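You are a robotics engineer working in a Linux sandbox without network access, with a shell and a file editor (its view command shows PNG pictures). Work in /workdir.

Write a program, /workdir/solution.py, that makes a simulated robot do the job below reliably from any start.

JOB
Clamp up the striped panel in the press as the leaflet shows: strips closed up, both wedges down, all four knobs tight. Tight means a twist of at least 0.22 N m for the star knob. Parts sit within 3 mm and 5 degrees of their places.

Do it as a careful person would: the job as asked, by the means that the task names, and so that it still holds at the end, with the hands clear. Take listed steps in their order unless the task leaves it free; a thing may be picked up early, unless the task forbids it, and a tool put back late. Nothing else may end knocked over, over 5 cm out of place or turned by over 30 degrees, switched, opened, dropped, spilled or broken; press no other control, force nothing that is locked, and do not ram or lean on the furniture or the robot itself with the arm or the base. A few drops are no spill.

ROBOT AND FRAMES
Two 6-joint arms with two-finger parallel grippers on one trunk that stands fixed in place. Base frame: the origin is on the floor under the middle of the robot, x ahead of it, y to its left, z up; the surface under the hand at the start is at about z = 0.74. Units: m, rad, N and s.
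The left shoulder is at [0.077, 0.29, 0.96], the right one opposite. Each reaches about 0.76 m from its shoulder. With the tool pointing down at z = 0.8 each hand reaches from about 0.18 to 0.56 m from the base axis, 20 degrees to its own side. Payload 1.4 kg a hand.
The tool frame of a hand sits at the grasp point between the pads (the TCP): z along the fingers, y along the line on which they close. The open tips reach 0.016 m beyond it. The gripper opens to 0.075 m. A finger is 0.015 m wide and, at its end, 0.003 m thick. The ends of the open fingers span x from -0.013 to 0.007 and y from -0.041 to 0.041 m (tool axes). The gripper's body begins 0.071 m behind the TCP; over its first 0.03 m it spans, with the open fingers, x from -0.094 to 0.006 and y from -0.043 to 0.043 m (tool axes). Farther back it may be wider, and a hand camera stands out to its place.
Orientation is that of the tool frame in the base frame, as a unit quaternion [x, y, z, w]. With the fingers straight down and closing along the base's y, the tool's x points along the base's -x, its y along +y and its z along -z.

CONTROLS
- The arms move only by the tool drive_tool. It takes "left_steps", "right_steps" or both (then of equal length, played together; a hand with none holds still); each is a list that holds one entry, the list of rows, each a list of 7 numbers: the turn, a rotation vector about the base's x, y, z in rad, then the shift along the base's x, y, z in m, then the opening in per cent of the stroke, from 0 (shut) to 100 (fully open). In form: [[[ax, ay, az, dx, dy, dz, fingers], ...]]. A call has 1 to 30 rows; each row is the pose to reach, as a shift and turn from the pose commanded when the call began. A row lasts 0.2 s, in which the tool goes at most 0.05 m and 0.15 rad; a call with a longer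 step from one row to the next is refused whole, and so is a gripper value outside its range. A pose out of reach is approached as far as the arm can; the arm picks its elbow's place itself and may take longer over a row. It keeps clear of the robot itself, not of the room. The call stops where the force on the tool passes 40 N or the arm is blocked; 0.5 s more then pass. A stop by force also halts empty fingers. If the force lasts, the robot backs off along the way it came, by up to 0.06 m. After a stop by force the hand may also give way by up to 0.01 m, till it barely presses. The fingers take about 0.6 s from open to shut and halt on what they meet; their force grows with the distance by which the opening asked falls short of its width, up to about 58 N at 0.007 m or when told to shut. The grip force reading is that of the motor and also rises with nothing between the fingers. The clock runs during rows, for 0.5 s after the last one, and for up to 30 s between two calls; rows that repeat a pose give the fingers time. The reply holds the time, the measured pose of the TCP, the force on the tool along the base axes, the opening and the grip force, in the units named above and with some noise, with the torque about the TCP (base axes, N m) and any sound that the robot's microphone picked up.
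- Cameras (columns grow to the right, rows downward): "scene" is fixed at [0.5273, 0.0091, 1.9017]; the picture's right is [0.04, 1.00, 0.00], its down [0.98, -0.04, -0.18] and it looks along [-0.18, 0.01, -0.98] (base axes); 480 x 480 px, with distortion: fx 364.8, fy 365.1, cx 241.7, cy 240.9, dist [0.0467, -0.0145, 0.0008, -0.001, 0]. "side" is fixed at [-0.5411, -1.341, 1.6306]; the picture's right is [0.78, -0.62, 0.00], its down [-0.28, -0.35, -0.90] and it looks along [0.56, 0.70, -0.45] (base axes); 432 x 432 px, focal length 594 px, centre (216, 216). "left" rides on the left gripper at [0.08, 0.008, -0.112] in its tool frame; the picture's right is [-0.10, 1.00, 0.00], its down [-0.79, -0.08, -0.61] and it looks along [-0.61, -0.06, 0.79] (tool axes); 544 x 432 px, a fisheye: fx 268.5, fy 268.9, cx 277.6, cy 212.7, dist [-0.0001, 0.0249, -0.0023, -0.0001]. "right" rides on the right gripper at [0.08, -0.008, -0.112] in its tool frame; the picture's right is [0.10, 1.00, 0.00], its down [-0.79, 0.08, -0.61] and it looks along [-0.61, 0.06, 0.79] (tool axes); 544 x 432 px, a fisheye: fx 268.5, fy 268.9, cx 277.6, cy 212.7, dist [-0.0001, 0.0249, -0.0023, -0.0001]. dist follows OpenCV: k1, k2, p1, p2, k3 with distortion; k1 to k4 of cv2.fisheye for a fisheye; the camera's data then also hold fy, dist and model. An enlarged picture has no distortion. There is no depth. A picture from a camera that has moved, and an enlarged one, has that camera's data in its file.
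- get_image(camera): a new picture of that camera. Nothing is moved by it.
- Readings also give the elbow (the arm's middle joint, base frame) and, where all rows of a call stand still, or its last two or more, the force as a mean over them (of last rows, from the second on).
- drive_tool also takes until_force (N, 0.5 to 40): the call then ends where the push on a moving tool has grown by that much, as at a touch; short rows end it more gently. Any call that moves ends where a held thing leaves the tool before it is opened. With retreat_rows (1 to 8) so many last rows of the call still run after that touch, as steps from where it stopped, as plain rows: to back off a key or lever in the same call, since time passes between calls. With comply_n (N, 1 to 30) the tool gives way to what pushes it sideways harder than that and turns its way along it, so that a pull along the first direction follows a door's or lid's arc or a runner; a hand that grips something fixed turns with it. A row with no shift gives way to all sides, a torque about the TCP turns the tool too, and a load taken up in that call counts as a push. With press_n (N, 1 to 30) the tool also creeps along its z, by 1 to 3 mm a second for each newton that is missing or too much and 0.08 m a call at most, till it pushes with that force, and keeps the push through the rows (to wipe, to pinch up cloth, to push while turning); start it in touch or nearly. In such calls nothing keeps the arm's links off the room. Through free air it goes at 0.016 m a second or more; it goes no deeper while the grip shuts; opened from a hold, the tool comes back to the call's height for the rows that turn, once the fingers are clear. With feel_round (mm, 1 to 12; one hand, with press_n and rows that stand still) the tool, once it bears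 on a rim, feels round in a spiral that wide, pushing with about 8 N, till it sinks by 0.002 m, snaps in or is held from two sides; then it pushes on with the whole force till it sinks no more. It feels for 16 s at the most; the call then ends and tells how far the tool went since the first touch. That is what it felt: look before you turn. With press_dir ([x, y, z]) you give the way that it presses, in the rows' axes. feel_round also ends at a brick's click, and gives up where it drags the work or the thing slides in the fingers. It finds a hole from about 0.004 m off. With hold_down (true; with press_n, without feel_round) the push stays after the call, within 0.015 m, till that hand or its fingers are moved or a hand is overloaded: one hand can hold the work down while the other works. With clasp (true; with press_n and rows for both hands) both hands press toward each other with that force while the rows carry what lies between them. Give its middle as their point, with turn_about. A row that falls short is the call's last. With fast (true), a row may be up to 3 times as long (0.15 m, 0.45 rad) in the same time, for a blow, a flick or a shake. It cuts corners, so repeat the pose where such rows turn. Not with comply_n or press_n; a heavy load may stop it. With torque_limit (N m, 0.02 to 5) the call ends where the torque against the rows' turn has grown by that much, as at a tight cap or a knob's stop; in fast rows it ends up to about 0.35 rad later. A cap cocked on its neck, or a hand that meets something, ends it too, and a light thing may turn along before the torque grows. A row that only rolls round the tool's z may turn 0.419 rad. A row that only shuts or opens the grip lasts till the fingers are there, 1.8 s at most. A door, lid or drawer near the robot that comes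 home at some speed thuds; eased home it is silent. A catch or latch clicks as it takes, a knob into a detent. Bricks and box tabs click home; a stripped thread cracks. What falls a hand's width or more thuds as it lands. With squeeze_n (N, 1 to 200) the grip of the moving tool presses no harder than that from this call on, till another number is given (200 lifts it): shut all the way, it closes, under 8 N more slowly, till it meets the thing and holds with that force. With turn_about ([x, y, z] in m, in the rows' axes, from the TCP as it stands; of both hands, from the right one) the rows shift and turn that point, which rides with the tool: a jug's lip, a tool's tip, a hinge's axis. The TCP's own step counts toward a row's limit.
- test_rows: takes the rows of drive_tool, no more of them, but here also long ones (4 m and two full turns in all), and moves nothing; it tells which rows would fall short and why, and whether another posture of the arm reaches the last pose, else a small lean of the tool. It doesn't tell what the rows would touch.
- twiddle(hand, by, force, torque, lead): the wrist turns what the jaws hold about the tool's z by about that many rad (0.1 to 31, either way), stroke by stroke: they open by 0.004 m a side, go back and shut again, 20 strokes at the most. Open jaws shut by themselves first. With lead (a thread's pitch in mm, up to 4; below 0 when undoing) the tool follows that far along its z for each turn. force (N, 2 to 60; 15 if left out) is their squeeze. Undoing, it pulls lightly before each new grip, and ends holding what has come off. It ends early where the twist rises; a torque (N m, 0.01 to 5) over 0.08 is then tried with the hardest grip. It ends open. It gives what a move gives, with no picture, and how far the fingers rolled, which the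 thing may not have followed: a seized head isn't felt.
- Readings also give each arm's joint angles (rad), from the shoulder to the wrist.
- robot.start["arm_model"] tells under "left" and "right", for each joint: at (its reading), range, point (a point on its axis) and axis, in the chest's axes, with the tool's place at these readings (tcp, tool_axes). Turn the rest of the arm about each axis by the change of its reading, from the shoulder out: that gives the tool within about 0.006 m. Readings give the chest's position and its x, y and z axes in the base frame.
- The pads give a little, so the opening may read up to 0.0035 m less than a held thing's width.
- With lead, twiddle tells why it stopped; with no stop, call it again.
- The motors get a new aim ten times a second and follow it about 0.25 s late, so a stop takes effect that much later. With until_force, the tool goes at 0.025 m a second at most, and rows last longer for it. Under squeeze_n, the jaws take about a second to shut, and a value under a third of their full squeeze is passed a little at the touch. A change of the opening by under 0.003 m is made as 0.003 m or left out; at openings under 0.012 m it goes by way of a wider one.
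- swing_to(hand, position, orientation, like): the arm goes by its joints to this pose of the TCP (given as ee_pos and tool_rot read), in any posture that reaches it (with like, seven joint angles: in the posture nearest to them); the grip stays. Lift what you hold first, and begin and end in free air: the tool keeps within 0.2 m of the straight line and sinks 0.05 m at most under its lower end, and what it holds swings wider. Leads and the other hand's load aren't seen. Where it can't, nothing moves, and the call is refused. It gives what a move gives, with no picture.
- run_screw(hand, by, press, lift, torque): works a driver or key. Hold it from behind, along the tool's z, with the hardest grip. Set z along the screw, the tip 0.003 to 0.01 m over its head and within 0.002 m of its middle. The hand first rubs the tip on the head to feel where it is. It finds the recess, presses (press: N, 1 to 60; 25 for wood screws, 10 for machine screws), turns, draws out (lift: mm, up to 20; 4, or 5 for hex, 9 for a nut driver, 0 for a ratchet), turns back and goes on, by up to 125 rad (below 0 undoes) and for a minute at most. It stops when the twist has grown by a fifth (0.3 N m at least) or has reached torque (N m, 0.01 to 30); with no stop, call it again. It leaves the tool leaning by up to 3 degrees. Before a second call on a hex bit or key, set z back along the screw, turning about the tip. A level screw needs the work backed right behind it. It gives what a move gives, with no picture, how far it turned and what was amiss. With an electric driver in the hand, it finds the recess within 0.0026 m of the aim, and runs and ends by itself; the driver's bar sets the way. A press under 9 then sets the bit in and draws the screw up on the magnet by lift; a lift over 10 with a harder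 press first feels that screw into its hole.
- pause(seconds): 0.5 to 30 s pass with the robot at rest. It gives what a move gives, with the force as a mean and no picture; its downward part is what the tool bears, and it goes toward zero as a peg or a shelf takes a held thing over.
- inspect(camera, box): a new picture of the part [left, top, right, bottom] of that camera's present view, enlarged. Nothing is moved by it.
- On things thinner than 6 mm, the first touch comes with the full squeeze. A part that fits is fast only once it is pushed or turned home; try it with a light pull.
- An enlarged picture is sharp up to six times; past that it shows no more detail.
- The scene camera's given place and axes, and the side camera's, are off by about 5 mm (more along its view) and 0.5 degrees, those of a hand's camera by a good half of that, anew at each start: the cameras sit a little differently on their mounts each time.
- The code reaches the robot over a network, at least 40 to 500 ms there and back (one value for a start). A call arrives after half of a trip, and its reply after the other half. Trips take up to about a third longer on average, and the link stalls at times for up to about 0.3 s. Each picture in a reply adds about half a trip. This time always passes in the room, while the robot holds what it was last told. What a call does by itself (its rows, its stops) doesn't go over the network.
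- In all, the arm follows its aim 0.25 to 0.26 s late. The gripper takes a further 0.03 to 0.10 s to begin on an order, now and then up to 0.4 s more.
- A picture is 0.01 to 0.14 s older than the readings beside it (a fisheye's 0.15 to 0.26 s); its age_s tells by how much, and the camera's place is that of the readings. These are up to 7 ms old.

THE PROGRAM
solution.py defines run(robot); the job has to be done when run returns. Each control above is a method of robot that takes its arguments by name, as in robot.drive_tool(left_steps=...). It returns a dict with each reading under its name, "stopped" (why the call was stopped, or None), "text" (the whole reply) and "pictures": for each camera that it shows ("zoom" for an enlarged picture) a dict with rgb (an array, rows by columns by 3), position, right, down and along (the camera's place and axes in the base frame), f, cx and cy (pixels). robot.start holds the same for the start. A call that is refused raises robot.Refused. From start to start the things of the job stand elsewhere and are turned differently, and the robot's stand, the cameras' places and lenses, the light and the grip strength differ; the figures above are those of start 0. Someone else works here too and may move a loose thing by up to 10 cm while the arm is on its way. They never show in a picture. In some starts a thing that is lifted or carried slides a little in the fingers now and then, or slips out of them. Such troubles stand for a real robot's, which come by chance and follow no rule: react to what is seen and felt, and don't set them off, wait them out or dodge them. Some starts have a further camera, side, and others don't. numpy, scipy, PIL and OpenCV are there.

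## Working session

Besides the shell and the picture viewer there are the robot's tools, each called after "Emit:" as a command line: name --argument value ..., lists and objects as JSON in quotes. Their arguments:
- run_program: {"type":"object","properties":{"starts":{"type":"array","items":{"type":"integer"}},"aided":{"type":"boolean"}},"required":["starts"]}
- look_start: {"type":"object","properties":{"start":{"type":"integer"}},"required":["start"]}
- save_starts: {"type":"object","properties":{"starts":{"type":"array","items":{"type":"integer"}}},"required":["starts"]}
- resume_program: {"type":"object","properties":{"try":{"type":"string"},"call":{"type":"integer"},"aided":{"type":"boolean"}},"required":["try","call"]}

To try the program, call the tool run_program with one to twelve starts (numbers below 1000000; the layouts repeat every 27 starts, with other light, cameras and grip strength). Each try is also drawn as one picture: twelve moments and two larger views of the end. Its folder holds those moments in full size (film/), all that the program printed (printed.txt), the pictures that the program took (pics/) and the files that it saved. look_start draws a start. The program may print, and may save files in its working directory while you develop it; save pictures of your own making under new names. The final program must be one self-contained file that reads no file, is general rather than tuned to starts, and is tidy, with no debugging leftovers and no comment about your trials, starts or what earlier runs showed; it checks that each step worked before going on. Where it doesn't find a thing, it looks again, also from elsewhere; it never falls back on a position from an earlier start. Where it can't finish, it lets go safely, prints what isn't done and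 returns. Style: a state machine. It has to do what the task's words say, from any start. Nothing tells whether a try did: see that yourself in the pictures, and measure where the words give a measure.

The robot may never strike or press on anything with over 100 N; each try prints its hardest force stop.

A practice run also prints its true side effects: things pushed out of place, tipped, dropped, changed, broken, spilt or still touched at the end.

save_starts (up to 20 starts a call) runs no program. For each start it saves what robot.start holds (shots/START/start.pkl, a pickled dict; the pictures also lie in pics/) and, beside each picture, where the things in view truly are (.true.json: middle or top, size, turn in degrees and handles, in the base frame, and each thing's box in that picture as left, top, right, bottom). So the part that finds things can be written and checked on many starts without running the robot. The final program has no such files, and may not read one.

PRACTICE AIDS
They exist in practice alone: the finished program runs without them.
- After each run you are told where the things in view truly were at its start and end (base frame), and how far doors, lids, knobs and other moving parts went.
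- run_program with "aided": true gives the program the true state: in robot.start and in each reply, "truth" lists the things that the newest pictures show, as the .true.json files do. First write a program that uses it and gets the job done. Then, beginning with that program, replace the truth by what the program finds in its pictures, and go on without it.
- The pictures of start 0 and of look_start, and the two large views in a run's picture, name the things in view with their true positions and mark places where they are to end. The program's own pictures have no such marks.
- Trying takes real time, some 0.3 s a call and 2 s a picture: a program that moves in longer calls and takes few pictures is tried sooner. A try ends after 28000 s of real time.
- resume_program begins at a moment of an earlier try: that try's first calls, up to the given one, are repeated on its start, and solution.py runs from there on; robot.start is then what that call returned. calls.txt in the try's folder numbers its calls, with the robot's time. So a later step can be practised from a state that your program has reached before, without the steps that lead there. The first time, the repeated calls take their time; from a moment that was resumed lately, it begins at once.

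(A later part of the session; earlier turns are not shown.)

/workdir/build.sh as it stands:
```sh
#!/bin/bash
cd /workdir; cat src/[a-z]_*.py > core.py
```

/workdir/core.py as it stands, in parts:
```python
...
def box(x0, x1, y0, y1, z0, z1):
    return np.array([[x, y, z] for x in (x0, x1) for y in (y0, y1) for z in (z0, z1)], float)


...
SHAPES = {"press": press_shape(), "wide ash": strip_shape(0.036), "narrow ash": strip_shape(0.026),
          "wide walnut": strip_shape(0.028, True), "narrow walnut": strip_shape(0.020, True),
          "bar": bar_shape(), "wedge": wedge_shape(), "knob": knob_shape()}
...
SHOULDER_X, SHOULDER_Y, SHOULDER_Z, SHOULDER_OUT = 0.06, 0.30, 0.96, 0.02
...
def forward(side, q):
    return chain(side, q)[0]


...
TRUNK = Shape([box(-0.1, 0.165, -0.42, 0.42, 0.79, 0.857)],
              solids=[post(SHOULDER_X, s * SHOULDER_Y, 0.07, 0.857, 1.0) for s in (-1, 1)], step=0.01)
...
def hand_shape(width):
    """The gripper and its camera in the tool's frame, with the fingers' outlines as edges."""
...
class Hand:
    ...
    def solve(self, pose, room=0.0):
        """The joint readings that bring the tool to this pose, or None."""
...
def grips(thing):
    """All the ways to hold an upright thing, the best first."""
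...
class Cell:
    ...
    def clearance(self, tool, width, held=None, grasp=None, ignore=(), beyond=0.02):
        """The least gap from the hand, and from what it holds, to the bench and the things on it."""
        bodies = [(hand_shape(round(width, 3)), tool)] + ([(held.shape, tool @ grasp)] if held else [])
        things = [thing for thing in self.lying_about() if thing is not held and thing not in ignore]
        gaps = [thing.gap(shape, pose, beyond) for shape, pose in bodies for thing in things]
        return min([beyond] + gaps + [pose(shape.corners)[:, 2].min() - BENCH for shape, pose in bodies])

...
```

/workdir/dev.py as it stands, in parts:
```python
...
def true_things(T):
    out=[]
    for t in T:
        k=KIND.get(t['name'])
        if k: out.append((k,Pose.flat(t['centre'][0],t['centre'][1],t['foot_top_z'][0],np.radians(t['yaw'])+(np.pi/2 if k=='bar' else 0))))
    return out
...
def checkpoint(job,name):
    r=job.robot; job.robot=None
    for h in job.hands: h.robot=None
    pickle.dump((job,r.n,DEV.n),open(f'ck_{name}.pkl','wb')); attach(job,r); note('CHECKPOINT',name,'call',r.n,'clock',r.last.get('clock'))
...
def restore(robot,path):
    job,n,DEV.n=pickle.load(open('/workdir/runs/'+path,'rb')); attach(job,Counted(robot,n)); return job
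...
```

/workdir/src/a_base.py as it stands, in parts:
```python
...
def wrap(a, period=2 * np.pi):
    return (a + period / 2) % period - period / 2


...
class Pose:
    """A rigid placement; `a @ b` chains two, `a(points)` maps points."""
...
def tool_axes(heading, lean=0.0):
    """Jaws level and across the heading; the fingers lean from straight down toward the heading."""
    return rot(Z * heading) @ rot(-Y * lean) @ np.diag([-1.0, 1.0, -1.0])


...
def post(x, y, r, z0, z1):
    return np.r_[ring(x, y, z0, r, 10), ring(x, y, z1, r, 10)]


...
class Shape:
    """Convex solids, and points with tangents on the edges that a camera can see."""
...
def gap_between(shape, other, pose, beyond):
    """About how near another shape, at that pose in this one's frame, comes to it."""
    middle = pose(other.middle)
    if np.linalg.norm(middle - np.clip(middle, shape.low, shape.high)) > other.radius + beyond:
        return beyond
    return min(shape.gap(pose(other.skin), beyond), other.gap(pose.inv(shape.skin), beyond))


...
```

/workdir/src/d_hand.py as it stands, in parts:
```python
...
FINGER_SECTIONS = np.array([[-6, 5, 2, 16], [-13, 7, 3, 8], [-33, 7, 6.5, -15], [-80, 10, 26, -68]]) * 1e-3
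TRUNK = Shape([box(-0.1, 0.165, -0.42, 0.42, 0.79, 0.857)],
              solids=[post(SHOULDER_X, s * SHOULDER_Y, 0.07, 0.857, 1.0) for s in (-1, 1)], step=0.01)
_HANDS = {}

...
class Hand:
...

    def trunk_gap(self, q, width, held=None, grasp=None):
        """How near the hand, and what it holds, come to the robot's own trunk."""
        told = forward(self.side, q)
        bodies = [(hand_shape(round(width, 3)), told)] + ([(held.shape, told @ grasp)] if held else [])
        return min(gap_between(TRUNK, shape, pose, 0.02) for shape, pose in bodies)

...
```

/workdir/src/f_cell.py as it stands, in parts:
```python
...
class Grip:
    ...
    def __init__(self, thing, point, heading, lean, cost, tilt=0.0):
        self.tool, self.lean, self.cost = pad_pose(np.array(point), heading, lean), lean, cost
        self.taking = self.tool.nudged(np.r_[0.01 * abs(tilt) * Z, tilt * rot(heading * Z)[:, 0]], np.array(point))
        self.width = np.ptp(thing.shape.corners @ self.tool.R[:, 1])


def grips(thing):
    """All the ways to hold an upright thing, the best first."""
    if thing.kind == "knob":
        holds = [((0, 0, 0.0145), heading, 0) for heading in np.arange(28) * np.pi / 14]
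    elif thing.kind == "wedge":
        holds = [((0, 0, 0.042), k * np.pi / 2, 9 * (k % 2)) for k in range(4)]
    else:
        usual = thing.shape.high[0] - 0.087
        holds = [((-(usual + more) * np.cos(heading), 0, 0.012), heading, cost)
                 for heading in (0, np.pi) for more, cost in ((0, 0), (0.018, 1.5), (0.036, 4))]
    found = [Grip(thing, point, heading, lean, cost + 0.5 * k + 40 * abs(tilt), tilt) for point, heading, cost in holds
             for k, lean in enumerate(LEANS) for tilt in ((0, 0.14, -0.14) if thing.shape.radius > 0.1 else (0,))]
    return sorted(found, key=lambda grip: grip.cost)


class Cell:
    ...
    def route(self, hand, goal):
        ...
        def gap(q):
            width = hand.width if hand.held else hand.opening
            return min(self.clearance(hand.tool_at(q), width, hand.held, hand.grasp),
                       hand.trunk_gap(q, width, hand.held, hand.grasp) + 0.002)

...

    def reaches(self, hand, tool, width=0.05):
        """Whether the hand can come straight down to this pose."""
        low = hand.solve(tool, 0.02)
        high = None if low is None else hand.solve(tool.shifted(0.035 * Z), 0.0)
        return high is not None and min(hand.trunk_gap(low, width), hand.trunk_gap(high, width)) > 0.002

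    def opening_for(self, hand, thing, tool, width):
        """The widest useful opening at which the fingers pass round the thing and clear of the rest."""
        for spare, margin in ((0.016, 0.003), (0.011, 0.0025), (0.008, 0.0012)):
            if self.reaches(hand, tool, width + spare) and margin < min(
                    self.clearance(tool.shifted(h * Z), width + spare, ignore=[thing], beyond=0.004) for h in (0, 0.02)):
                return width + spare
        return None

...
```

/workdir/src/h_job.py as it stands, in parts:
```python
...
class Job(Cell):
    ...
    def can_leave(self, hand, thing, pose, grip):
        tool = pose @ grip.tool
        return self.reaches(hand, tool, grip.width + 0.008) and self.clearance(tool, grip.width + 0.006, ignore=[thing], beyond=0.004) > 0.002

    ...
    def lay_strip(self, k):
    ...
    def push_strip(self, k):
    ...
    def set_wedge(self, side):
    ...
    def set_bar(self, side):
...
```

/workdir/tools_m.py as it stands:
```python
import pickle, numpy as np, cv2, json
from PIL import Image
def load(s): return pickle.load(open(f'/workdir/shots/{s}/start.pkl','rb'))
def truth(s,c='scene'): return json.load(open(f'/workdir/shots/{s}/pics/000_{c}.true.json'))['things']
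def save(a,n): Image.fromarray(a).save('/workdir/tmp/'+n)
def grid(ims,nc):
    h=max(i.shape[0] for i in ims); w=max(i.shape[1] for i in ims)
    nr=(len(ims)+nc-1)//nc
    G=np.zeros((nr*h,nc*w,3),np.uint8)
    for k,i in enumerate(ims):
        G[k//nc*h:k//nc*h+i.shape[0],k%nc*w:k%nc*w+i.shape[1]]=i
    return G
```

```bash
cd /workdir; cat > tmp/k3.py <<'EOF'
import sys,re; sys.path.insert(0,'/workdir')
from dev import *
from scipy.optimize import least_squares
D=np.load('tmp/keep.npy')
D=D[~((D[:,7]==1)&(D[:,5]>=.2999))]
R=np.array([tool_axes(d[0],d[1]) for d in D]); hit=D[:,7]==1
P=np.c_[D[:,5]+np.where(hit,D[:,6],.005),D[:,2],D[:,3]]
g=np.array([gap_between(TRUNK,hand_shape(.075),Pose(p,r),.05) for p,r in zip(P,R)])*1e3
print(np.percentile(g[hit],[0,1,5,25,50,75,95,99,100]))
for i in np.argsort(-g*hit)[:8]: print(D[i].round(3).tolist(),g[i].round(1))
def gap(p,each=False):
    S=p[5:].reshape(-1,4); S=np.r_[S,S*[1,-1,1,1]]
    W=P[:,None]+np.einsum('nij,kj->nki',R,S[:,:3])
    lo=np.array([-1,-p[0],p[1]]); hi=np.array([.165,p[0],p[2]])
    d=np.maximum(lo-W,W-hi); g=np.linalg.norm(np.maximum(d,0),axis=2)+np.minimum(d.max(2),0)
    d=np.stack([np.hypot(W[...,0]-.06,W[...,1]-.3)-p[3],W[...,2]-p[4],.857-W[...,2]],-1); g2=np.linalg.norm(np.maximum(d,0),axis=2)+np.minimum(d.max(2),0)
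    g=np.minimum(g,g2)-S[:,3]
    return g if each else g.min(1)
def res(p):
    g=gap(p); return np.r_[np.where(hit,g,np.minimum(g,0))*1e3,(p-p0)*8]
rng=np.random.default_rng(0); best=None
for it in range(14):
    p0=np.r_[.42,.79,.857,.07,1.0, 0,.04,0,.015, -.01,.04,-.04,.02, -.03,.035,-.08,.025, -.07,.035,-.08,.025, .08,0,-.12,.02, .04,0,-.11,.02, -.044,.02,-.14,.03]
    r=least_squares(res,p0+rng.normal(size=len(p0))*.006*(it>0),loss='soft_l1',x_scale=.01)
    if best is None or r.cost<best.cost: best=r
p=best.x; print(best.cost,p[:5]*1e3); print(p[5:].reshape(-1,4)*1e3)
e=res(p)[:len(D)]; print(np.percentile(e[hit],[0,1,5,50,95,99,100]), e[~hit].min())
print(np.bincount(gap(p,each=True).argmin(1)[hit]%7))
for i in np.argsort(-np.abs(e))[:10]: print(D[i].round(3).tolist(),e[i].round(1))
EOF
python tmp/k3.py
```

```text
[-29.   -19.51 -10.11  -2.09   0.48   3.64   7.75  10.66  11.93]
[-0.642, 0.366, 0.484, 0.79, 60.0, 0.195, 0.006, 1.0] 11.9
[2.34, 0.142, 0.385, 0.79, 60.0, 0.26, 0.007, 1.0] 11.6
[-2.17, 0.194, 0.076, 0.79, 60.0, 0.255, 0.003, 1.0] 11.1
[-2.205, 0.143, 0.188, 0.79, 60.0, 0.255, 0.008, 1.0] 11.1
[1.998, -0.153, 0.321, 0.82, 40.0, 0.255, 0.005, 1.0] 11.0
[-0.233, 0.048, 0.494, 0.77, 60.0, 0.18, 0.003, 1.0] 10.9
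[-2.286, 0.241, 0.154, 0.79, 100.0, 0.25, 0.005, 1.0] 10.7
[-1.992, -0.208, 0.062, 0.82, 60.0, 0.255, 0.008, 1.0] 10.5
558.7170793398543 [ 436.42  800.84  852.3    55.66 1000.1 ]
[[   2.6    51.64  -38.2     6.94]
 [ -39.01   20.45  -50.14   40.94]
 [   3.75   58.82  -59.72    3.59]
 [ -83.33   42.33  -58.47   20.93]
 [  87.03   -7.53 -118.18   15.56]
 [  50.2    -0.   -113.79   12.65]
 [ -42.04   20.31 -141.11   27.45]]
[-14.81 -11.82  -2.93   0.01   2.66   5.21  12.24] -0.6971914629004052
[126  81 154 157  97   1]
[-1.011, 0.653, 0.069, 0.79, 40.0, 0.24, 0.007, 1.0] -14.8
[-0.088, 0.03, 0.345, 0.79, 60.0, 0.18, 0.005, 1.0] -14.4
[-0.907, 0.635, 0.079, 0.79, 100.0, 0.255, 0.005, 1.0] -12.8
[-0.867, 0.58, -0.032, 0.77, 100.0, 0.26, 0.003, 1.0] -12.3
[-0.004, -0.269, 0.214, 0.82, 60.0, 0.17, 0.006, 1.0] 12.2
[-0.191, 0.077, 0.28, 0.77, 60.0, 0.21, 0.004, 1.0] -12.1
[-0.846, 0.517, 0.143, 0.77, 40.0, 0.255, 0.008, 1.0] -12.1
[-0.806, 0.541, 0.009, 0.79, 60.0, 0.265, 0.003, 1.0] -11.8
[-0.817, 0.627, 0.1, 0.757, 40.0, 0.265, 0.005, 1.0] -11.8
[-0.845, 0.236, -0.006, 0.757, 40.0, 0.245, 0.004, 1.0] -11.7
```

```bash
cd /workdir; cat > tmp/k3.py <<'EOF'
import sys,re; sys.path.insert(0,'/workdir')
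from dev import *
D=np.load('tmp/keep.npy')
D=D[~((D[:,7]==1)&(D[:,5]>=.2999))]
R=np.array([tool_axes(d[0],d[1]) for d in D]); hit=D[:,7]==1
P=np.c_[D[:,5]+np.where(hit,D[:,6],.005),D[:,2],D[:,3]]
TR=Shape([box(-0.1, 0.165, -0.436, 0.436, 0.795, 0.857)],solids=[post(SHOULDER_X, s * SHOULDER_Y, 0.06, 0.857, 1.0) for s in (-1, 1)], step=0.01)
for w in (.06,.062,.064):
    B=Shape([box(-0.095, 0.010, -w, w, -0.085, -0.042)],solids=[np.r_[box(-.013,.007,-.047,.047,.015,.016),box(-.06,.01,-w,w,-.043,-.042)],box(-.085,-.005,-.045,.045,-.21,-.085),box(.06,.103,-.022,.022,-.133,-.1)],step=.01)
    g=np.array([gap_between(TR,B,Pose(p,r),.05) for p,r in zip(P,R)])*1e3
    print(np.percentile(g[hit],[0,1,5,25,50,75,95,99,100]))
for i in np.argsort(-g*hit)[:8]: print(D[i].round(3).tolist(),g[i].round(1))
EOF
python tmp/k3.py
```

```text
[-23.03 -19.29 -10.38  -3.94  -2.46  -0.35   1.75   2.45   2.79]
[-23.03 -19.29 -10.38  -4.91  -3.35  -1.94  -0.18   0.6    1.67]
[-23.03 -19.29 -10.43  -5.92  -4.52  -3.14  -1.89  -1.21   1.67]
[-0.194, -0.266, 0.293, 0.82, 40.0, 0.185, 0.008, 1.0] 1.7
[0.169, -0.136, 0.287, 0.82, 100.0, 0.205, 0.005, 1.0] 0.9
[1.045, 0.258, 0.236, 0.757, 100.0, 0.24, 0.007, 1.0] 0.1
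[1.792, -0.173, 0.512, 0.77, 40.0, 0.155, 0.0, 0.0] 25.9
[1.81, 0.275, 0.589, 0.77, 100.0, 0.155, 0.0, 0.0] 16.6
[1.596, 0.294, 0.501, 0.82, 40.0, 0.155, 0.0, 0.0] 23.8
[1.729, 0.327, 0.573, 0.79, 60.0, 0.155, 0.0, 0.0] 4.0
[1.582, -0.211, 0.588, 0.757, 60.0, 0.155, 0.0, 0.0] 50.0
```

```bash
cd /workdir; python - <<'EOF'
import re
s=open('src/d_hand.py').read()
s=s.replace('''TRUNK = Shape([box(-0.1, 0.165, -0.42, 0.42, 0.79, 0.857)],
              solids=[post(SHOULDER_X, s * SHOULDER_Y, 0.07, 0.857, 1.0) for s in (-1, 1)], step=0.01)
''','''TRUNK = Shape([box(-0.1, 0.165, -0.436, 0.436, 0.795, 0.857)],
              solids=[post(SHOULDER_X, s * SHOULDER_Y, 0.06, 0.857, 1.0) for s in (-1, 1)], step=0.01)
# The room that the robot itself keeps free round a hand, whatever its opening.
BULK = Shape([box(-0.095, 0.010, -0.062, 0.062, -0.085, -0.042)], step=0.01, solids=[
    np.r_[box(-0.013, 0.007, -0.047, 0.047, 0.015, 0.016), box(-0.06, 0.01, -0.062, 0.062, -0.043, -0.042)],
    box(-0.085, -0.005, -0.045, 0.045, -0.21, -0.085), box(0.06, 0.103, -0.022, 0.022, -0.133, -0.1)])
''')
s=s.replace('''    def trunk_gap(self, q, width, held=None, grasp=None):''','''    def trunk_gap(self, q, held=None, grasp=None):''')
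s=s.replace('''[(hand_shape(round(width, 3)), told)] + ([(held''','''[(BULK, told)] + ([(held''')
open('src/d_hand.py','w').write(s)
s=open('src/f_cell.py').read()
s=s.replace("hand.trunk_gap(q, width, hand.held, hand.grasp) + 0.002","hand.trunk_gap(q, hand.held, hand.grasp)")
s=s.replace("def reaches(self, hand, tool, width=0.05):","def reaches(self, hand, tool):")
s=s.replace("min(hand.trunk_gap(low, width), hand.trunk_gap(high, width)) > 0.002","min(hand.trunk_gap(low), hand.trunk_gap(high)) > 0.004")
s=s.replace("self.reaches(hand, tool, width + spare)","self.reaches(hand, tool)")
s=s.replace("(0, 0.14, -0.14)","(0, 0.14, -0.14, 0.28, -0.28)")
open('src/f_cell.py','w').write(s)
s=open('src/h_job.py').read()
s=s.replace("self.reaches(hand, tool, grip.width + 0.008)","self.reaches(hand, tool)")
open('src/h_job.py','w').write(s)
EOF
./build.sh; cat > solution.py <<'EOF'
import sys; sys.path.insert(0,'/workdir')
from dev import *
def run(robot):
    job=restore(robot,'010_start2/ck_s4.pkl')
    for k in range(5,7):
        job.lay_strip(k); job.push_strip(k); checkpoint(job,f's{k}')
    for s in (-1,1): job.set_wedge(s); checkpoint(job,f'w{s}')
    for s in (-1,1): job.set_bar(s); checkpoint(job,f'b{s}')
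EOF
```

```text
(no output)
```

Emit:
resume_program --try "010_start2" --call 123 --aided true

```text
start 2: the program crashed; ended at 224 s after 0 calls; force stops 0; side effects: none; picture: runs/016_start2/film.png
truly, at the start (base frame, m): wide ash strip middle [0.427, 0.334, 0.749], turned -7.0 degrees; narrow walnut strip middle [0.217, 0.394, 0.749], turned 92.0 degrees; narrow ash strip middle [0.351, -0.216, 0.749], turned 5.0 degrees; wide walnut strip middle [0.46, -0.285, 0.749], turned 1.0 degrees; narrow ash strip middle [0.378, 0.246, 0.749], turned -4.0 degrees; narrow walnut strip middle [0.475, 0.172, 0.749], turned -6.0 degrees; wide ash strip middle [0.468, 0.44, 0.749], turned 178.0 degrees; press wedge middle [0.556, -0.213, 0.763], turned 5.0 degrees; oak clamping bar middle [0.357, -0.341, 0.75], turned -93.0 degrees; press wedge middle [0.613, -0.387, 0.763], turned -123.0 degrees; oak clamping bar middle [0.385, -0.394, 0.75], turned -90.0 degrees; star knob middle [0.402, -0.547, 0.751], turned -29.0 degrees; star knob middle [0.367, -0.466, 0.751], turned 111.0 degrees; star knob middle [0.265, -0.526, 0.751], turned -79.0 degrees; star knob middle [0.607, -0.455, 0.751], turned 117.0 degrees
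truly, at the end (base frame, m): wide ash strip middle [0.505, -0.02, 0.781], turned -90.0 degrees; narrow walnut strip middle [0.217, 0.394, 0.749], turned 92.0 degrees; narrow ash strip middle [0.454, -0.021, 0.781], turned 90.0 degrees; wide walnut strip middle [0.427, -0.019, 0.781], turned 90.0 degrees; narrow ash strip middle [0.4, -0.019, 0.781], turned -90.0 degrees; narrow walnut strip middle [0.477, -0.021, 0.781], turned -90.0 degrees; wide ash strip middle [0.468, 0.44, 0.749], turned 178.0 degrees; press wedge middle [0.556, -0.213, 0.763], turned 5.0 degrees; oak clamping bar middle [0.357, -0.341, 0.75], turned -93.0 degrees; press wedge middle [0.613, -0.387, 0.763], turned -123.0 degrees; oak clamping bar middle [0.385, -0.394, 0.75], turned -90.0 degrees; star knob middle [0.402, -0.547, 0.751], turned -29.0 degrees; star knob middle [0.367, -0.466, 0.751], turned 111.0 degrees; star knob middle [0.265, -0.526, 0.751], turned -79.0 degrees; star knob middle [0.607, -0.455, 0.751], turned 117.0 degrees; model divider middle [0.295, -0.623, 0.8], turned -90.0 degrees
Traceback (most recent call last):
  File "solution.py", line 6, in run
    job.lay_strip(k); job.push_strip(k); checkpoint(job,f's{k}')
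    ~~~~~~~~~~~~~^^^
  File "/workdir/core.py", line 1005, in lay_strip
    hand, strip, grip, goal = self.plan_direct([t for t in self.things if t.kind == kind and t not in self.placed], goals)
    ^^^^^^^^^^^^^^^^^^^^^^^
TypeError: cannot unpack non-iterable NoneType object
```

```bash
cd /workdir; cat runs/016_start2/notes.txt | cut -c1-230
```

```text
cat: runs/016_start2/notes.txt: No such file or directory
```

```bash
cd /workdir; cat > tmp/k4.py <<'EOF'
import sys,re; sys.path.insert(0,'/workdir')
from dev import *
job,n,_=pickle.load(open('runs/010_start2/ck_s4.pkl','rb'))
t=[t for t in job.things if t.kind=='narrow walnut' and t not in job.placed][0]
h=job.hands[0]
print(h.errors*1e3)
for g in grips(t):
    tool=t.pose@g.taking; q=h.solve(tool,0.02)
    if q is not None and g.lean in(0.15,0.45,0.72): print(g.lean,round(g.cost,1),tool.p*1e3,forward(1,q).p*1e3,round(h.trunk_gap(q)*1e3,1),round(job.clearance(tool,.036,ignore=[t])*1e3,1),q)
EOF
python tmp/k4.py
```

```text
[  1.24   9.65   2.6   20.36  10.83 -28.14   6.3   -0.02  -0.56  -0.31 -14.09  -4.3    0.64   0.17  -1.71  -0.25   1.16   1.06   0.41   0.07   0.13  -0.96   0.33   0.39  -0.04]
0.15 0.0 [218.19 359.83 759.91] [218.92 364.84 759.28] -13.6 3.3 [-0.49  0.08  2.78  0.19  1.7   1.14]
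0.45 1.5 [218.27 357.54 759.2 ] [219.27 360.33 758.76] -14.9 2.6 [-0.18  0.05  2.84  0.16  2.01  1.45]
0.15 1.5 [218.82 341.84 759.91] [219.81 345.95 759.19] -13.5 3.3 [-0.39  0.06  2.8   0.2   1.71  1.25]
0.72 3.0 [218.34 355.75 758.01] [218.17 356.52 756.82] -14.0 2.7 [0.12 0.2  2.8  0.26 2.27 1.81]
0.45 3.0 [218.9  339.55 759.2 ] [219.79 341.29 758.48] -14.3 2.6 [-0.06  0.05  2.83  0.22  2.01  1.58]
0.15 4.0 [219.45 323.85 759.91] [220.62 326.98 759.13] -14.3 3.3 [-0.28  0.05  2.82  0.21  1.71  1.35]
0.72 4.5 [218.96 337.76 758.01] [218.36 337.69 756.48] -13.6 2.7 [0.23 0.23 2.76 0.36 2.25 1.95]
0.45 5.5 [219.53 321.56 759.2 ] [220.2  322.28 758.24] -13.8 2.6 [0.06 0.07 2.81 0.28 2.01 1.71]
0.15 5.6 [219.3  359.86 761.23] [219.68 364.3  759.71] -5.3 2.0 [-0.43  0.18  2.65  0.35  1.76  1.2 ]
0.45 7.1 [219.28 357.58 760.53] [219.79 360.17 759.15] -3.0 1.3 [-0.16  0.16  2.71  0.33  2.03  1.47]
0.15 7.1 [219.92 341.87 761.23] [220.5  345.5  759.62] -5.9 2.0 [-0.35  0.17  2.67  0.36  1.75  1.29]
0.72 8.6 [219.17 355.78 759.36] [218.68 356.7  757.52] -2.8 1.4 [0.1  0.28 2.68 0.42 2.26 1.78]
0.45 8.6 [219.91 339.59 760.53] [220.32 341.28 758.95] -2.4 1.3 [-0.06  0.17  2.7   0.38  2.02  1.58]
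0.15 9.6 [220.55 323.89 761.23] [221.26 326.66 759.57] -5.1 2.0 [-0.25  0.16  2.69  0.38  1.74  1.39]
0.72 10.1 [219.8  337.79 759.36] [218.96 337.97 757.28] -2.5 1.4 [0.2  0.31 2.64 0.5  2.23 1.9 ]
0.45 11.1 [220.53 321.6  760.53] [220.77 322.43 758.79] -1.9 1.3 [0.04 0.18 2.68 0.43 2.   1.69]
0.15 11.2 [220.38 359.9  762.4 ] [220.23 363.83 760.11] 3.6 1.0 [-0.39  0.3   2.52  0.51  1.8   1.25]
0.45 12.7 [220.26 357.61 761.72] [220.17 360.02 759.56] 5.0 0.3 [-0.14  0.28  2.57  0.5   2.04  1.49]
0.15 12.7 [221.01 341.91 762.4 ] [221.01 345.13 760.03] 3.9 1.0 [-0.31  0.29  2.54  0.52  1.79  1.33]
0.72 14.2 [220.   355.81 760.58] [219.06 356.84 758.17] 2.2 0.3 [0.08 0.38 2.55 0.56 2.24 1.75]
0.45 14.2 [220.89 339.62 761.72] [220.71 341.27 759.41] 5.7 0.3 [-0.05  0.29  2.56  0.54  2.02  1.58]
0.15 15.2 [221.63 323.92 762.4 ] [221.73 326.4  759.99] 4.6 1.0 [-0.23  0.28  2.55  0.53  1.76  1.42]
0.72 15.7 [220.63 337.82 760.58] [219.41 338.2  758.02] 2.6 0.3 [0.17 0.41 2.52 0.63 2.21 1.86]
0.45 16.7 [221.52 321.63 761.72] [221.21 322.54 759.32] 6.3 0.3 [0.03 0.3  2.55 0.58 1.99 1.68]
0.72 18.2 [221.25 319.83 760.58] [219.75 319.62 757.92] 2.5 0.3 [0.26 0.43 2.49 0.7  2.17 1.95]
```

```bash
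cd /workdir; sed -i 's/np.r_\[0.01 \* abs(tilt) \* Z/np.r_[0.014 * abs(tilt) * Z/' src/f_cell.py; ./build.sh; cat > tmp/k5.py <<'EOF'
import sys,re; sys.path.insert(0,'/workdir')
from dev import *
import inspect, tools_m
print(inspect.getsource(tools_m))
W=pickle.load(open('tmp/world8.pkl','rb')); print(type(W), len(W))
pp=pickle.load(open('tmp/presspos.pkl','rb')); print(type(pp))
for s in range(27):
    T={}
    for cam in ('scene','side','left','right'):
        try: tt=truth(s,cam)
        except Exception as e: continue
        tt=tt if isinstance(tt,list) else tt.get('things',tt)
        for t in tt: T[(t['name'],tuple(t.get('centre',t.get('top',[]))))]=t
    th=true_things(T.values())
    print(s,np.round(pp[s][:2],3),len(th),[(k,np.round(p.p[:2],3).tolist(),round(np.degrees(p.yaw))) for k,p in th if SHAPES[k].radius>.1 and abs(wrap(p.yaw,np.pi))>.5])
EOF
python tmp/k5.py
```

```text
import pickle, numpy as np, cv2, json
from PIL import Image
def load(s): return pickle.load(open(f'/workdir/shots/{s}/start.pkl','rb'))
def truth(s,c='scene'): return json.load(open(f'/workdir/shots/{s}/pics/000_{c}.true.json'))['things']
def save(a,n): Image.fromarray(a).save('/workdir/tmp/'+n)
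def grid(ims,nc):
    h=max(i.shape[0] for i in ims); w=max(i.shape[1] for i in ims)
    nr=(len(ims)+nc-1)//nc
    G=np.zeros((nr*h,nc*w,3),np.uint8)
    for k,i in enumerate(ims):
        G[k//nc*h:k//nc*h+i.shape[0],k%nc*w:k%nc*w+i.shape[1]]=i
    return G

<class 'dict'> 6
<class 'dict'>
0 [ 0.47 -0.01] 15 []
1 [ 0.46 -0.03] 15 []
2 [ 0.41 -0.03] 15 [('narrow walnut', [0.217, 0.394], 92)]
3 [ 0.52 -0.01] 15 []
4 [0.47 0.04] 15 [('narrow walnut', [0.287, 0.04], 86)]
5 [ 0.47 -0.07] 15 []
6 [ 0.53 -0.01] 15 [('wide walnut', [0.327, -0.046], 85)]
7 [ 0.42 -0.03] 15 [('wide walnut', [0.255, -0.412], -92), ('bar', [0.557, -0.346], 91)]
8 [ 0.47 -0.01] 15 [('narrow walnut', [0.607, 0.26], -83)]
9 [ 0.47 -0.09] 15 []
10 [0.42 0.08] 15 []
11 [0.51 0.07] 15 []
12 [0.52 0.03] 15 [('narrow walnut', [0.341, 0.519], -116)]
13 [ 0.41 -0.01] 15 []
14 [0.56 0.09] 15 []
15 [0.47 0.07] 15 []
16 [ 0.56 -0.07] 15 []
17 [ 0.46 -0.08] 15 []
18 [0.45 0.08] 15 [('bar', [0.253, -0.091], 91)]
19 [ 0.53 -0.07] 15 []
20 [ 0.52 -0.02] 15 []
21 [0.41 0.04] 15 []
22 [0.47 0.04] 15 []
23 [0.41 0.04] 15 []
24 [ 0.51 -0.01] 15 [('narrow walnut', [0.633, 0.43], -125), ('narrow walnut', [0.324, -0.068], 84)]
25 [ 0.52 -0.01] 15 []
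26 [0.53 0.02] 15 [('narrow walnut', [0.329, 0.227], -91)]
```

Emit:
resume_program --try "010_start2" --call 123 --aided true

```text
start 2: the program crashed; ended at 373 s after 74 calls; force stops 0; side effects: none; picture: runs/017_start2/film.png
truly, at the start (base frame, m): wide ash strip middle [0.427, 0.334, 0.749], turned -7.0 degrees; narrow walnut strip middle [0.217, 0.394, 0.749], turned 92.0 degrees; narrow ash strip middle [0.351, -0.216, 0.749], turned 5.0 degrees; wide walnut strip middle [0.46, -0.285, 0.749], turned 1.0 degrees; narrow ash strip middle [0.378, 0.246, 0.749], turned -4.0 degrees; narrow walnut strip middle [0.475, 0.172, 0.749], turned -6.0 degrees; wide ash strip middle [0.468, 0.44, 0.749], turned 178.0 degrees; press wedge middle [0.556, -0.213, 0.763], turned 5.0 degrees; oak clamping bar middle [0.357, -0.341, 0.75], turned -93.0 degrees; press wedge middle [0.613, -0.387, 0.763], turned -123.0 degrees; oak clamping bar middle [0.385, -0.394, 0.75], turned -90.0 degrees; star knob middle [0.402, -0.547, 0.751], turned -29.0 degrees; star knob middle [0.367, -0.466, 0.751], turned 111.0 degrees; star knob middle [0.265, -0.526, 0.751], turned -79.0 degrees; star knob middle [0.607, -0.455, 0.751], turned 117.0 degrees
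truly, at the end (base frame, m): wide ash strip middle [0.505, -0.02, 0.781], turned -90.0 degrees; narrow walnut strip middle [0.377, -0.02, 0.781], turned -90.0 degrees; narrow ash strip middle [0.454, -0.021, 0.781], turned 90.0 degrees; wide walnut strip middle [0.427, -0.019, 0.781], turned 90.0 degrees; narrow ash strip middle [0.4, -0.019, 0.781], turned -90.0 degrees; narrow walnut strip middle [0.477, -0.02, 0.781], turned -90.0 degrees; wide ash strip middle [0.349, -0.021, 0.781], turned 90.0 degrees; press wedge middle [0.318, -0.12, 0.778], turned -90.0 degrees; oak clamping bar middle [0.357, -0.341, 0.75], turned -93.0 degrees; press wedge middle [0.318, 0.084, 0.785], turned -90.0 degrees; oak clamping bar middle [0.385, -0.394, 0.75], turned -90.0 degrees; star knob middle [0.402, -0.547, 0.751], turned -29.0 degrees; star knob middle [0.367, -0.466, 0.751], turned 111.0 degrees; star knob middle [0.265, -0.526, 0.751], turned -79.0 degrees; star knob middle [0.607, -0.455, 0.751], turned 117.0 degrees; model divider middle [0.295, -0.623, 0.8], turned -90.0 degrees
Traceback (most recent call last):
  File "solution.py", line 8, in run
    for s in (-1,1): job.set_bar(s); checkpoint(job,f'b{s}')
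                     ~~~~~~~~~~~^^^
  File "/workdir/core.py", line 1068, in set_bar
    self.pick(hand, bar, grip)
    ~~~~~~~~~^^^^^^^^^^^^^^^^^
  File "/workdir/core.py", line 946, in pick
    raise Trouble(f"the fingers missed the {thing.kind}")
core.Trouble: the fingers missed the bar
```

```bash
cd /workdir; cat runs/017_start2/notes.txt | cut -c1-200
```

```text
LAY 5 left 0.3 [-0.04  0.    0.02] [0.22 0.39 0.74]
move left 17 dq [-1.3  -4.26  0.34  8.59  3.37 -1.68] dp [-1.71  0.36  1.16] F [-0.2 -1.7  1.6] [-0.04  0.11  0.  ] w 0.0365
look left agree 0.7939 cam [-0.21 -0.03 -0.16 -0.41  0.79  0.19] [('narrow walnut', 291, 0.77), ('wide ash', 146, 0.84)]
  pic 27
move left 6 dq [ 0.73  1.97  1.25  3.44  1.4  -2.22] dp [-1.8  -0.34 -0.12] F [0.  1.1 4.3] [-0.03  0.    0.04] w 0.0362
gripped narrow walnut 0.0267 0.028 off [0.56 1.79 0.52]
move left 31 dq [ 2.44  1.72 -1.45  4.55  0.45  5.33] dp [-1.46 -0.1  -0.45] F [0.5 0.4 1.2] [0.12 0.02 0.02] w 0.0265
look left agree 0.8299 cam [ 0.19 -0.1  -0.43 -0.02  0.06 -0.7 ] [('press', 345, 0.88), ('wide ash', 111, 0.98), ('narrow ash', 126, 0.99), ('wide walnut', 119, 0.96), ('narrow ash', 131, 0.87), ('nar
  pic 28
move left 10 dq [-3.34 -9.76 -2.11 -7.11 -8.25 -0.15] dp [ 2.92 -2.86  4.47] F [-2.7  3.2  1.9] [-0.17  0.01 -0.02] w 0.025
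move left 4 dq [-1.47 -0.4   0.83 -0.64  0.2   0.2 ] dp [ 0.37  0.51 -0.04] F [-0.2 -0.6 -2. ] [-0.07 -0.05 -0.02] w 0.031
look left agree 0.8934 cam [ 0.03 -0.09 -0.14  0.22  0.23  0.26] [('press', 457, 0.89), ('wide ash', 126, 0.98), ('narrow walnut', 238, 0.74), ('narrow ash', 130, 0.98), ('wide walnut', 107, 0.97), ('
  pic 29
laid off by [ 1.34  0.03  0.13  3.88 -4.08 -1.5 ]
move left 19 dq [-0.5  -0.83 -2.88  2.87 -0.41  0.13] dp [ 0.37 -0.28  0.96] F [0.7 0.1 1.6] [ 0.06  0.07 -0.03] w 0.05
move left 4 dq [ 0.23 -0.49 -1.98 -0.39 -0.55  1.1 ] dp [ 0.41 -0.9   0.66] F [0.6 0.6 2.5] [ 0.02  0.06 -0.03] w 0.05
move left 3 dq [ 3.32  0.2   2.39  3.41 -3.15  4.49] dp [-2.57 -0.16 -0.79] F [-4.1  3.3  0.7] [ 0.   -0.15  0.07] w 0.05
move left 4 dq [ 0.09  3.72 -2.22  2.8   3.97  5.13] dp [ 0.18  0.54 -1.02] F [-11.6   1.6   1.2] [-0.01 -0.05  0.08] w 0.05
move left 1 dq [-4.98 -6.07  5.58  7.92 -7.76  2.9 ] dp [-1.32  2.69  0.87] F [ 3.5 -3.5 -1. ] [0.09 0.05 0.04] w 0.05
move left 4 dq [-0.96 -0.25 -3.87  2.39 -0.61 -3.9 ] dp [ 0.72 -0.23  1.03] F [-1.6  3.6 -2.4] [-0.15 -0.01 -0.04] w 0.05
look left agree 0.891 cam [-0.07 -0.38  0.38  1.49 -1.04 -0.84] [('press', 811, 0.89), ('wide ash', 65, 0.97), ('narrow walnut', 315, 0.74), ('narrow ash', 91, 0.99), ('wide walnut', 110, 0.97), ('nar
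  pic 30
pushed off by [-1.27 -0.47  0.    0.    0.   -0.91]
CHECKPOINT s5 call 141 clock 263.5
LAY 6 left 0.15 [ 0.03 -0.    0.02] [0.47 0.44 0.74]
move left 19 dq [ 0.87 -0.93  3.41 -3.09  1.5   3.48] dp [-0.31 -0.37 -0.37] F [-1.7 -2.2  1.3] [0.03 0.14 0.04] w 0.053
look left agree 0.9198 cam [ 0.04  0.02 -0.65 -0.44  0.26 -0.06] [('wide ash', 145, 0.92)]
  pic 31
move left 5 dq [-0.91  2.95 -4.6   3.19  0.33  2.22] dp [ 0.27  0.43 -0.19] F [0.2 0.  0.9] [-0.01  0.05  0.03] w 0.053
gripped wide ash 0.0355 0.036 off [0.27 0.29 1.58]
move left 22 dq [-2.69  0.45  7.02 -5.06 -3.85  0.88] dp [-0.66  1.31 -1.74] F [0.4 0.  0.1] [ 0.09  0.03 -0.04] w 0.0355
look left agree 0.9195 cam [-0.17  0.01 -0.03  0.18  0.04 -0.65] [('press', 271, 0.83), ('wide ash', 107, 1.0), ('narrow walnut', 138, 0.81), ('narrow ash', 131, 1.0), ('wide walnut', 124, 0.95), ('na
  pic 32
  grasp change [ 0.42 -0.03 -0.42  0.34  0.    0.62]
move left 10 dq [-0.49 -4.16 -0.9  -0.37 -3.2  -0.74] dp [ 0.51 -1.07  1.69] F [-2.8  4.8 -0.2] [ 0.   -0.04 -0.03] w 0.0355
move left 4 dq [-0.22  0.76  0.05  1.11  1.07 -3.09] dp [ 0.08  0.47 -0.28] F [ 0.2 -1.2 -1.4] [-0.11  0.01  0.03] w 0.0415
look left agree 0.8909 cam [ 0.01  0.09 -0.23  0.43  0.34  0.89] [('press', 399, 0.83), ('wide ash', 123, 0.98), ('narrow walnut', 177, 0.76), ('narrow ash', 129, 0.97), ('wide walnut', 123, 0.93), ('
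  pic 33
laid off by [0.58 1.18 1.39 5.91 3.34 1.01]
move left 20 dq [ 3.66  2.76  2.15 -2.22 -3.05  1.67] dp [-1.93 -0.67 -1.55] F [ 0.5 -0.6  1.1] [ 0.07  0.07 -0.03] w 0.0495
move left 4 dq [ 2.   -1.65  1.41 -2.02  1.81  0.77] dp [-0.28 -0.49  0.35] F [ 0.4 -0.6  2.2] [0.04 0.08 0.02] w 0.0495
move left 2 dq [ 2.09 -3.13  4.69  4.56 -2.7   3.3 ] dp [-2.43  0.96 -0.02] F [-3.2  4.2  0.5] [-0.05 -0.09  0.02] w 0.0495
move left 4 dq [-4.03 -3.13  0.98  2.43  7.42  3.24] dp [2.   1.96 1.03] F [-9.2  0.7  1.8] [0.   0.01 0.08] w 0.0498
move left 2 dq [-4.64 -5.71  3.35 -3.59 -8.06 -5.71] dp [0.69 0.15 1.43] F [ 3.5 -3.6 -1.6] [ 0.07  0.03 -0.01] w 0.0495
move left 4 dq [-0.77 -0.33  2.54 -4.5   1.47  2.07] dp [ 0.58  0.06 -0.38] F [ 1.2 -1.3 -2.1] [-0.05 -0.05  0.02] w 0.0495
look left agree 0.9172 cam [-0.59 -0.25 -0.38  0.86  0.45  0.33] [('press', 685, 0.86), ('wide ash', 59, 0.98), ('narrow walnut', 111, 0.99), ('narrow ash', 65, 0.97), ('wide walnut', 85, 0.98), ('nar
  pic 34
pushed off by [-0.84 -0.51  0.    0.    0.   -0.5 ]
CHECKPOINT s6 call 158 clock 297.5
WEDGE -1 right 0.15 [-0.    0.    0.05] [ 0.56 -0.21  0.74]
move left 3 dq [ 0.06  1.9  -8.    6.63 -3.96  1.19] dp [-0.21 -0.96  1.24] F [-2.9  3.9 -2. ] [-0.08 -0.09  0.  ] w 0.0495
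move right 19 dq [ -0.84 -12.35  22.16 -14.77  -0.33   2.2 ] dp [-0.43 -0.45  0.44] F [ 0.4 -0.4  1.4] [-0.06  0.08 -0.05] w 0.0462
look right agree 0.8344 cam [0.67 0.55 0.89 0.74 1.61 0.42] [('press', 628, 0.78), ('wide ash', 31, 1.0), ('narrow walnut', 44, 0.98), ('narrow ash', 12, 0.83), ('wide walnut', 24, 0.96), ('narrow ash
  pic 35
move right 6 dq [-0.68  3.44 -3.31  3.05  0.26 -0.18] dp [-0.3  -0.46 -0.85] F [1.2 0.3 0.8] [0.05 0.05 0.03] w 0.0462
gripped wedge 0.029 0.03 off [1.42 0.64 1.88]
move right 23 dq [-0.92  0.07  5.37 -5.53  0.94 -1.4 ] dp [-0.25 -0.77 -1.22] F [-1.8 -2.5  1.7] [0.03 0.01 0.04] w 0.029
look right agree 0.8948 cam [-0.47 -0.57 -1.34 -1.51  1.98 -0.58] [('press', 675, 0.85), ('wide ash', 77, 0.94), ('narrow walnut', 104, 0.99), ('narrow ash', 95, 0.93), ('wide walnut', 105, 0.96), ('n
  pic 36
  grasp change [ -0.32  -0.11  -0.71   4.88 -27.59   1.84]
move right 13 dq [  0.7   -8.98 -11.14  27.65   2.75  -0.22] dp [-0.72 -0.72  5.11] F [-0.9  0.6  3.6] [-0.13 -0.04 -0.13] w 0.029
move right 4 dq [-0.64 -6.61 -5.7  17.    1.43 -0.22] dp [-0.5  -0.83  3.25] F [-1.8 -0.4  7.2] [-0.05 -0.16 -0.05] w 0.029
move right 4 dq [-0.64 -3.46 -1.57  9.85  1.43 -0.22] dp [-0.81 -1.04  1.44] F [-1.1 -0.8 11.4] [-0.02 -0.28 -0.05] w 0.029
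move right 4 dq [-0.51 12.57  1.56 -5.81  1.72 -0.22] dp [-0.73 -1.04 -4.12] F [ 1.7  0.1 19.9] [ 0.07 -0.26  0.02] w 0.029
move right 2 dq [ 0.   -0.05 -1.31  0.    0.   -2.03] dp [0.45 0.19 0.26] F [-1.9 -0.6  4. ] [ 0.04 -0.25 -0.06] w 0.029
move right 3 dq [-0.16 -0.18 -5.34  3.51  2.08 -4.26] dp [1.2  0.11 1.15] F [-1.3 -0.6 -2.5] [ 0.09 -0.04 -0.02] w 0.037
look right agree 0.9115 cam [ 0.52 -0.24  0.81  0.97 -2.24 -1.22] [('press', 632, 0.84), ('wide ash', 50, 1.0), ('narrow walnut', 115, 0.98), ('narrow ash', 88, 0.99), ('wide walnut', 101, 0.96), ('na
  pic 37
wedge off by [-0.89 -0.77 -1.16 -2.61  3.21 -0.61]
CHECKPOINT w-1 call 177 clock 332.0
WEDGE 1 right 0.45 [-0.    0.    0.05] [ 0.61 -0.39  0.74]
move right 17 dq [-3.72 -6.66 12.64 -8.75 -0.91 -0.95] dp [-0.68 -1.89  0.19] F [ 5.6 -0.2  0.1] [0.1  0.06 0.02] w 0.046
look right agree 0.6509 cam [ 0.19  0.28 -0.75  1.18  0.87 -0.01] [('wedge', 117, 0.86), ('knob', 107, 0.43)]
  pic 38
move right 6 dq [-3.48 -5.17  3.45 -3.79 -1.36  3.98] dp [ 0.61 -1.64  1.95] F [0.8 0.6 2. ] [-0.01  0.09 -0.09] w 0.046
gripped wedge 0.029 0.03 off [-0.15 -0.16  1.3 ]
move right 26 dq [ 3.53  6.16 -1.7  -2.71  0.69 -2.04] dp [-0.98  1.17 -2.16] F [-1.6 -3.2  1.1] [0.02 0.06 0.04] w 0.029
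look right agree 0.8916 cam [-0.29  0.54 -0.11 -1.64  0.28 -1.87] [('press', 670, 0.84), ('wide ash', 109, 0.99), ('narrow walnut', 105, 0.92), ('narrow ash', 116, 0.99), ('wide walnut', 108, 0.99), (
  pic 39
  grasp change [-0.06  0.36 -1.21 -6.04 -5.55 -0.26]
move right 14 dq [ 3.14 -6.55 -7.98 19.17  2.66  3.67] dp [-1.29  0.05  4.42] F [-0.7  0.5  2.3] [-0.1   0.03  0.01] w 0.029
move right 4 dq [ 1.88 -3.98 -1.95  8.49 -4.   -1.26] dp [-1.68  0.16  1.89] F [-0.1  0.9  6.2] [-0.01 -0.05 -0.09] w 0.029
move right 4 dq [ 1.88  0.49 -0.9   5.13 -4.   -1.26] dp [-1.79 -0.07 -0.25] F [-3.  -5.1 12.8] [0.07 0.01 0.06] w 0.029
CALL 188 drive_tool ["right hand out of reach, approached as far as the arm can: row 3 (row 3: the arm would meet the robot's body; short by 0.02 m and 0.052 rad)"]
move right 4 dq [ 1.65  0.49 -0.9   5.13 -4.18 -1.26] dp [-1.72 -0.11 -0.26] F [0.1 0.6 9.4] [-0.05 -0.11  0.08] w 0.029
move right 2 dq [  0.     4.95 -20.23  16.35   1.05   0.  ] dp [1.3  1.9  2.57] F [-4.7 -5.4 -2.8] [ 0.07 -0.12 -0.01] w 0.029
move right 3 dq [ -0.66  -2.48 -79.69 -31.66  12.16  -7.75] dp [18.24 26.24 25.88] F [-0.7 -1.3 -3.2] [ 0.07 -0.01  0.  ] w 0.037
look right agree 0.8585 cam [ 0.78 -0.22 -0.15 -0.84 -1.06 -0.18] [('press', 578, 0.8), ('wide ash', 130, 0.99), ('narrow walnut', 147, 0.89), ('narrow ash', 125, 1.0), ('wide walnut', 149, 0.96), ('n
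  pic 40
wedge off by [-0.7   1.59  2.3  -4.06  5.63  3.44]
CHECKPOINT w1 call 193 clock 360.5
BAR -1 right 0.15 [-0.05  0.    0.02] [ 0.36 -0.34  0.74]
move right 19 dq [ 40.63 -81.14 -33.66  43.95 -77.8   81.62] dp [17.9  24.96 26.38] F [ 1.8 -0.8  1.2] [0.03 0.08 0.03] w 0.042
look right agree 0.818 cam [-0.07 -0.2  -0.61 -0.04  0.12  0.07] [('press', 666, 0.76), ('narrow walnut', 68, 0.96), ('wide walnut', 88, 0.95), ('narrow ash', 74, 0.99), ('wide ash', 53, 0.97), ('wedg
  pic 41
move right 10 dq [ 34.79 -99.35 -18.74  48.44 -77.24  75.34] dp [17.13 23.25 27.38] F [-0.3  0.   1.5] [ 0.04  0.06 -0.01] w 0.042
gripped bar 0.0 0.026 off [-18.98  23.26 -23.79]
```

View /workdir/runs/017_start2/m037.jpg

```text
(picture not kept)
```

```bash
cd /workdir; grep -n -A3 "^188\|^ *188" runs/017_start2/calls.txt | cut -c1-600 | head; tail -c 600 runs/017_start2/printed.txt
```

```text
188:188 356.7 s drive_tool
189-189 357.9 s drive_tool
190-190 359.3 s drive_tool
191-191 360.5 s drive_tool
 "<frozen runpy>", line 203, in _run_module_as_main
  File "<frozen runpy>", line 88, in _run_code
  File "solution.py", line 8, in run
    for s in (-1,1): job.set_bar(s); checkpoint(job,f'b{s}')
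                     ~~~~~~~~~~~^^^
  File "/workdir/core.py", line 1068, in set_bar
    self.pick(hand, bar, grip)
    ~~~~~~~~~^^^^^^^^^^^^^^^^^
  File "/workdir/core.py", line 946, in pick
    raise Trouble(f"the fingers missed the {thing.kind}")
core.Trouble: the fingers missed the bar
```

```bash
cd /workdir; cat > tmp/k6.py <<'EOF'
import sys,re; sys.path.insert(0,'/workdir')
from dev import *
L=pickle.load(open('runs/006_start6/log.pkl','rb')); print(type(L), len(L))
def d(x,n=0):
    if isinstance(x,dict): return {k:d(v,n+1) for k,v in list(x.items())[:8]} if n<1 else list(x.keys())[:30]
    if isinstance(x,(list,tuple)): return [d(v,n+1) for v in x[:4]]
    return str(x)[:40]
print(str(d(L))[:1500])
EOF
python tmp/k6.py; cat runs/006_start6/solution.py | head -50; ls runs/006_start6/pics | head -50
```

```text
<class 'list'> 43
[['stopped', 'text', 'taken', 'pictures', 'arm'], ['stopped', 'text', '5.10 times; it has an f, cx and cy of its own', 'pictures', 'arm'], ['stopped', 'text', '5.26 times; it has an f, cx and cy of its own', 'pictures', 'arm'], ['stopped', 'text', '4.26 times; it has an f, cx and cy of its own', 'pictures', 'arm']]
import sys,os,time
sys.path.insert(0,'/workdir')
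from lib import *
def run(robot):
    R=Arm(robot,'right');L=Arm(robot,'left')
    log=[]
    def look(A,pts,half=46):
        r=robot.get_image(camera=A.h); r['arm']=A.r; log.append(r); c=Cam(r['pictures'][A.h])
        for P in pts:
            u,v=c.project(P); u=np.clip(u,half,544-half); v=np.clip(v,half*.8,432-half*.8)
            z=robot.inspect(camera=A.h,box=[int(u-half),int(v-half*.8),int(u+half),int(v+half*.8)]); z['arm']=A.r; log.append(z)
    L.go([0.36,0.26,0.90],tool(0,0.5)); L.go([0.35,0.26,0.81]); look(L,[[0.347,0.29,0.749],[0.372,0.227,0.749],[0.361,0.177,0.749]])
    L.go([0.35,0.40,0.82]); look(L,[[0.307,0.42,0.749]]); 
    L.go([0.45,0.36,0.82]); look(L,[[0.48,0.344,0.749]]); 
    L.go([0.40,0.3,0.9]);L.go([0.40,0.07,0.87],tool(-1.57,0.5)); look(L,[[0.39,0.09,0.78],[0.38,0.04,0.80],[0.62,0.04,0.8],[0.327,0.074,0.749]],60)
    L.go([0.30,0.4,0.95],tool(0,0))
    R.go([0.38,-0.22,0.90],tool(0,0.5)); R.go([0.37,-0.22,0.81]); look(R,[[0.357,-0.202,0.749],[0.335,-0.317,0.75]])
    R.go([0.58,-0.28,0.83],tool(0,0.6)); look(R,[[0.553,-0.263,0.763],[0.639,-0.311,0.763]])
    R.go([0.56,-0.27,0.83],tool(1.2,0.5)); look(R,[[0.553,-0.263,0.763],[0.639,-0.311,0.763]])
    R.go([0.47,-0.45,0.80],tool(0,0.6)); look(R,[[0.452,-0.454,0.751],[0.595,-0.473,0.751]])
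    R.go([0.40,-0.3,0.9]);R.go([0.40,-0.13,0.87],tool(1.57,0.5)); look(R,[[0.375,-0.135,0.78],[0.37,-0.085,0.80],[0.62,-0.09,0.8],[0.317,-0.166,0.749]],60)
    R.go([0.55,-0.10,0.87],tool(1.3,0.6)); look(R,[[0.62,-0.09,0.8],[0.61,-0.15,0.78]],60)
    R.go([0.40,-0.03,0.87],tool(0,0.3)); look(R,[[0.375,-0.135,0.78],[0.37,-0.085,0.80],[0.38,0.04,0.80],[0.39,0.09,0.78]],60)
    R.go([0.40,-0.03,0.97],tool(0,-0.1)); look(R,[[0.375,-0.135,0.78],[0.39,0.09,0.78]],80)
    R.go([0.45,-0.03,0.97],tool(1.0,-0.1)); look(R,[[0.45,-0.03,0.78]],120)
    pickle.dump(log,open('log.pkl','wb'))
000_left.json
000_left.png
000_right.json
000_right.png
000_scene.json
000_scene.png
000_side.json
000_side.png
003_left.json
003_left.png
004_zoom.json
004_zoom.png
005_zoom.json
005_zoom.png
006_zoom.json
006_zoom.png
009_left.json
009_left.png
010_zoom.json
010_zoom.png
012_left.json
012_left.png
013_zoom.json
013_zoom.png
017_left.json
017_left.png
018_zoom.json
018_zoom.png
019_zoom.json
019_zoom.png
020_zoom.json
020_zoom.png
021_zoom.json
021_zoom.png
026_right.json
026_right.png
027_zoom.json
027_zoom.png
028_zoom.json
028_zoom.png
030_right.json
030_right.png
031_zoom.json
031_zoom.png
032_zoom.json
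032_zoom.png
035_right.json
035_right.png
036_zoom.json
036_zoom.png
```

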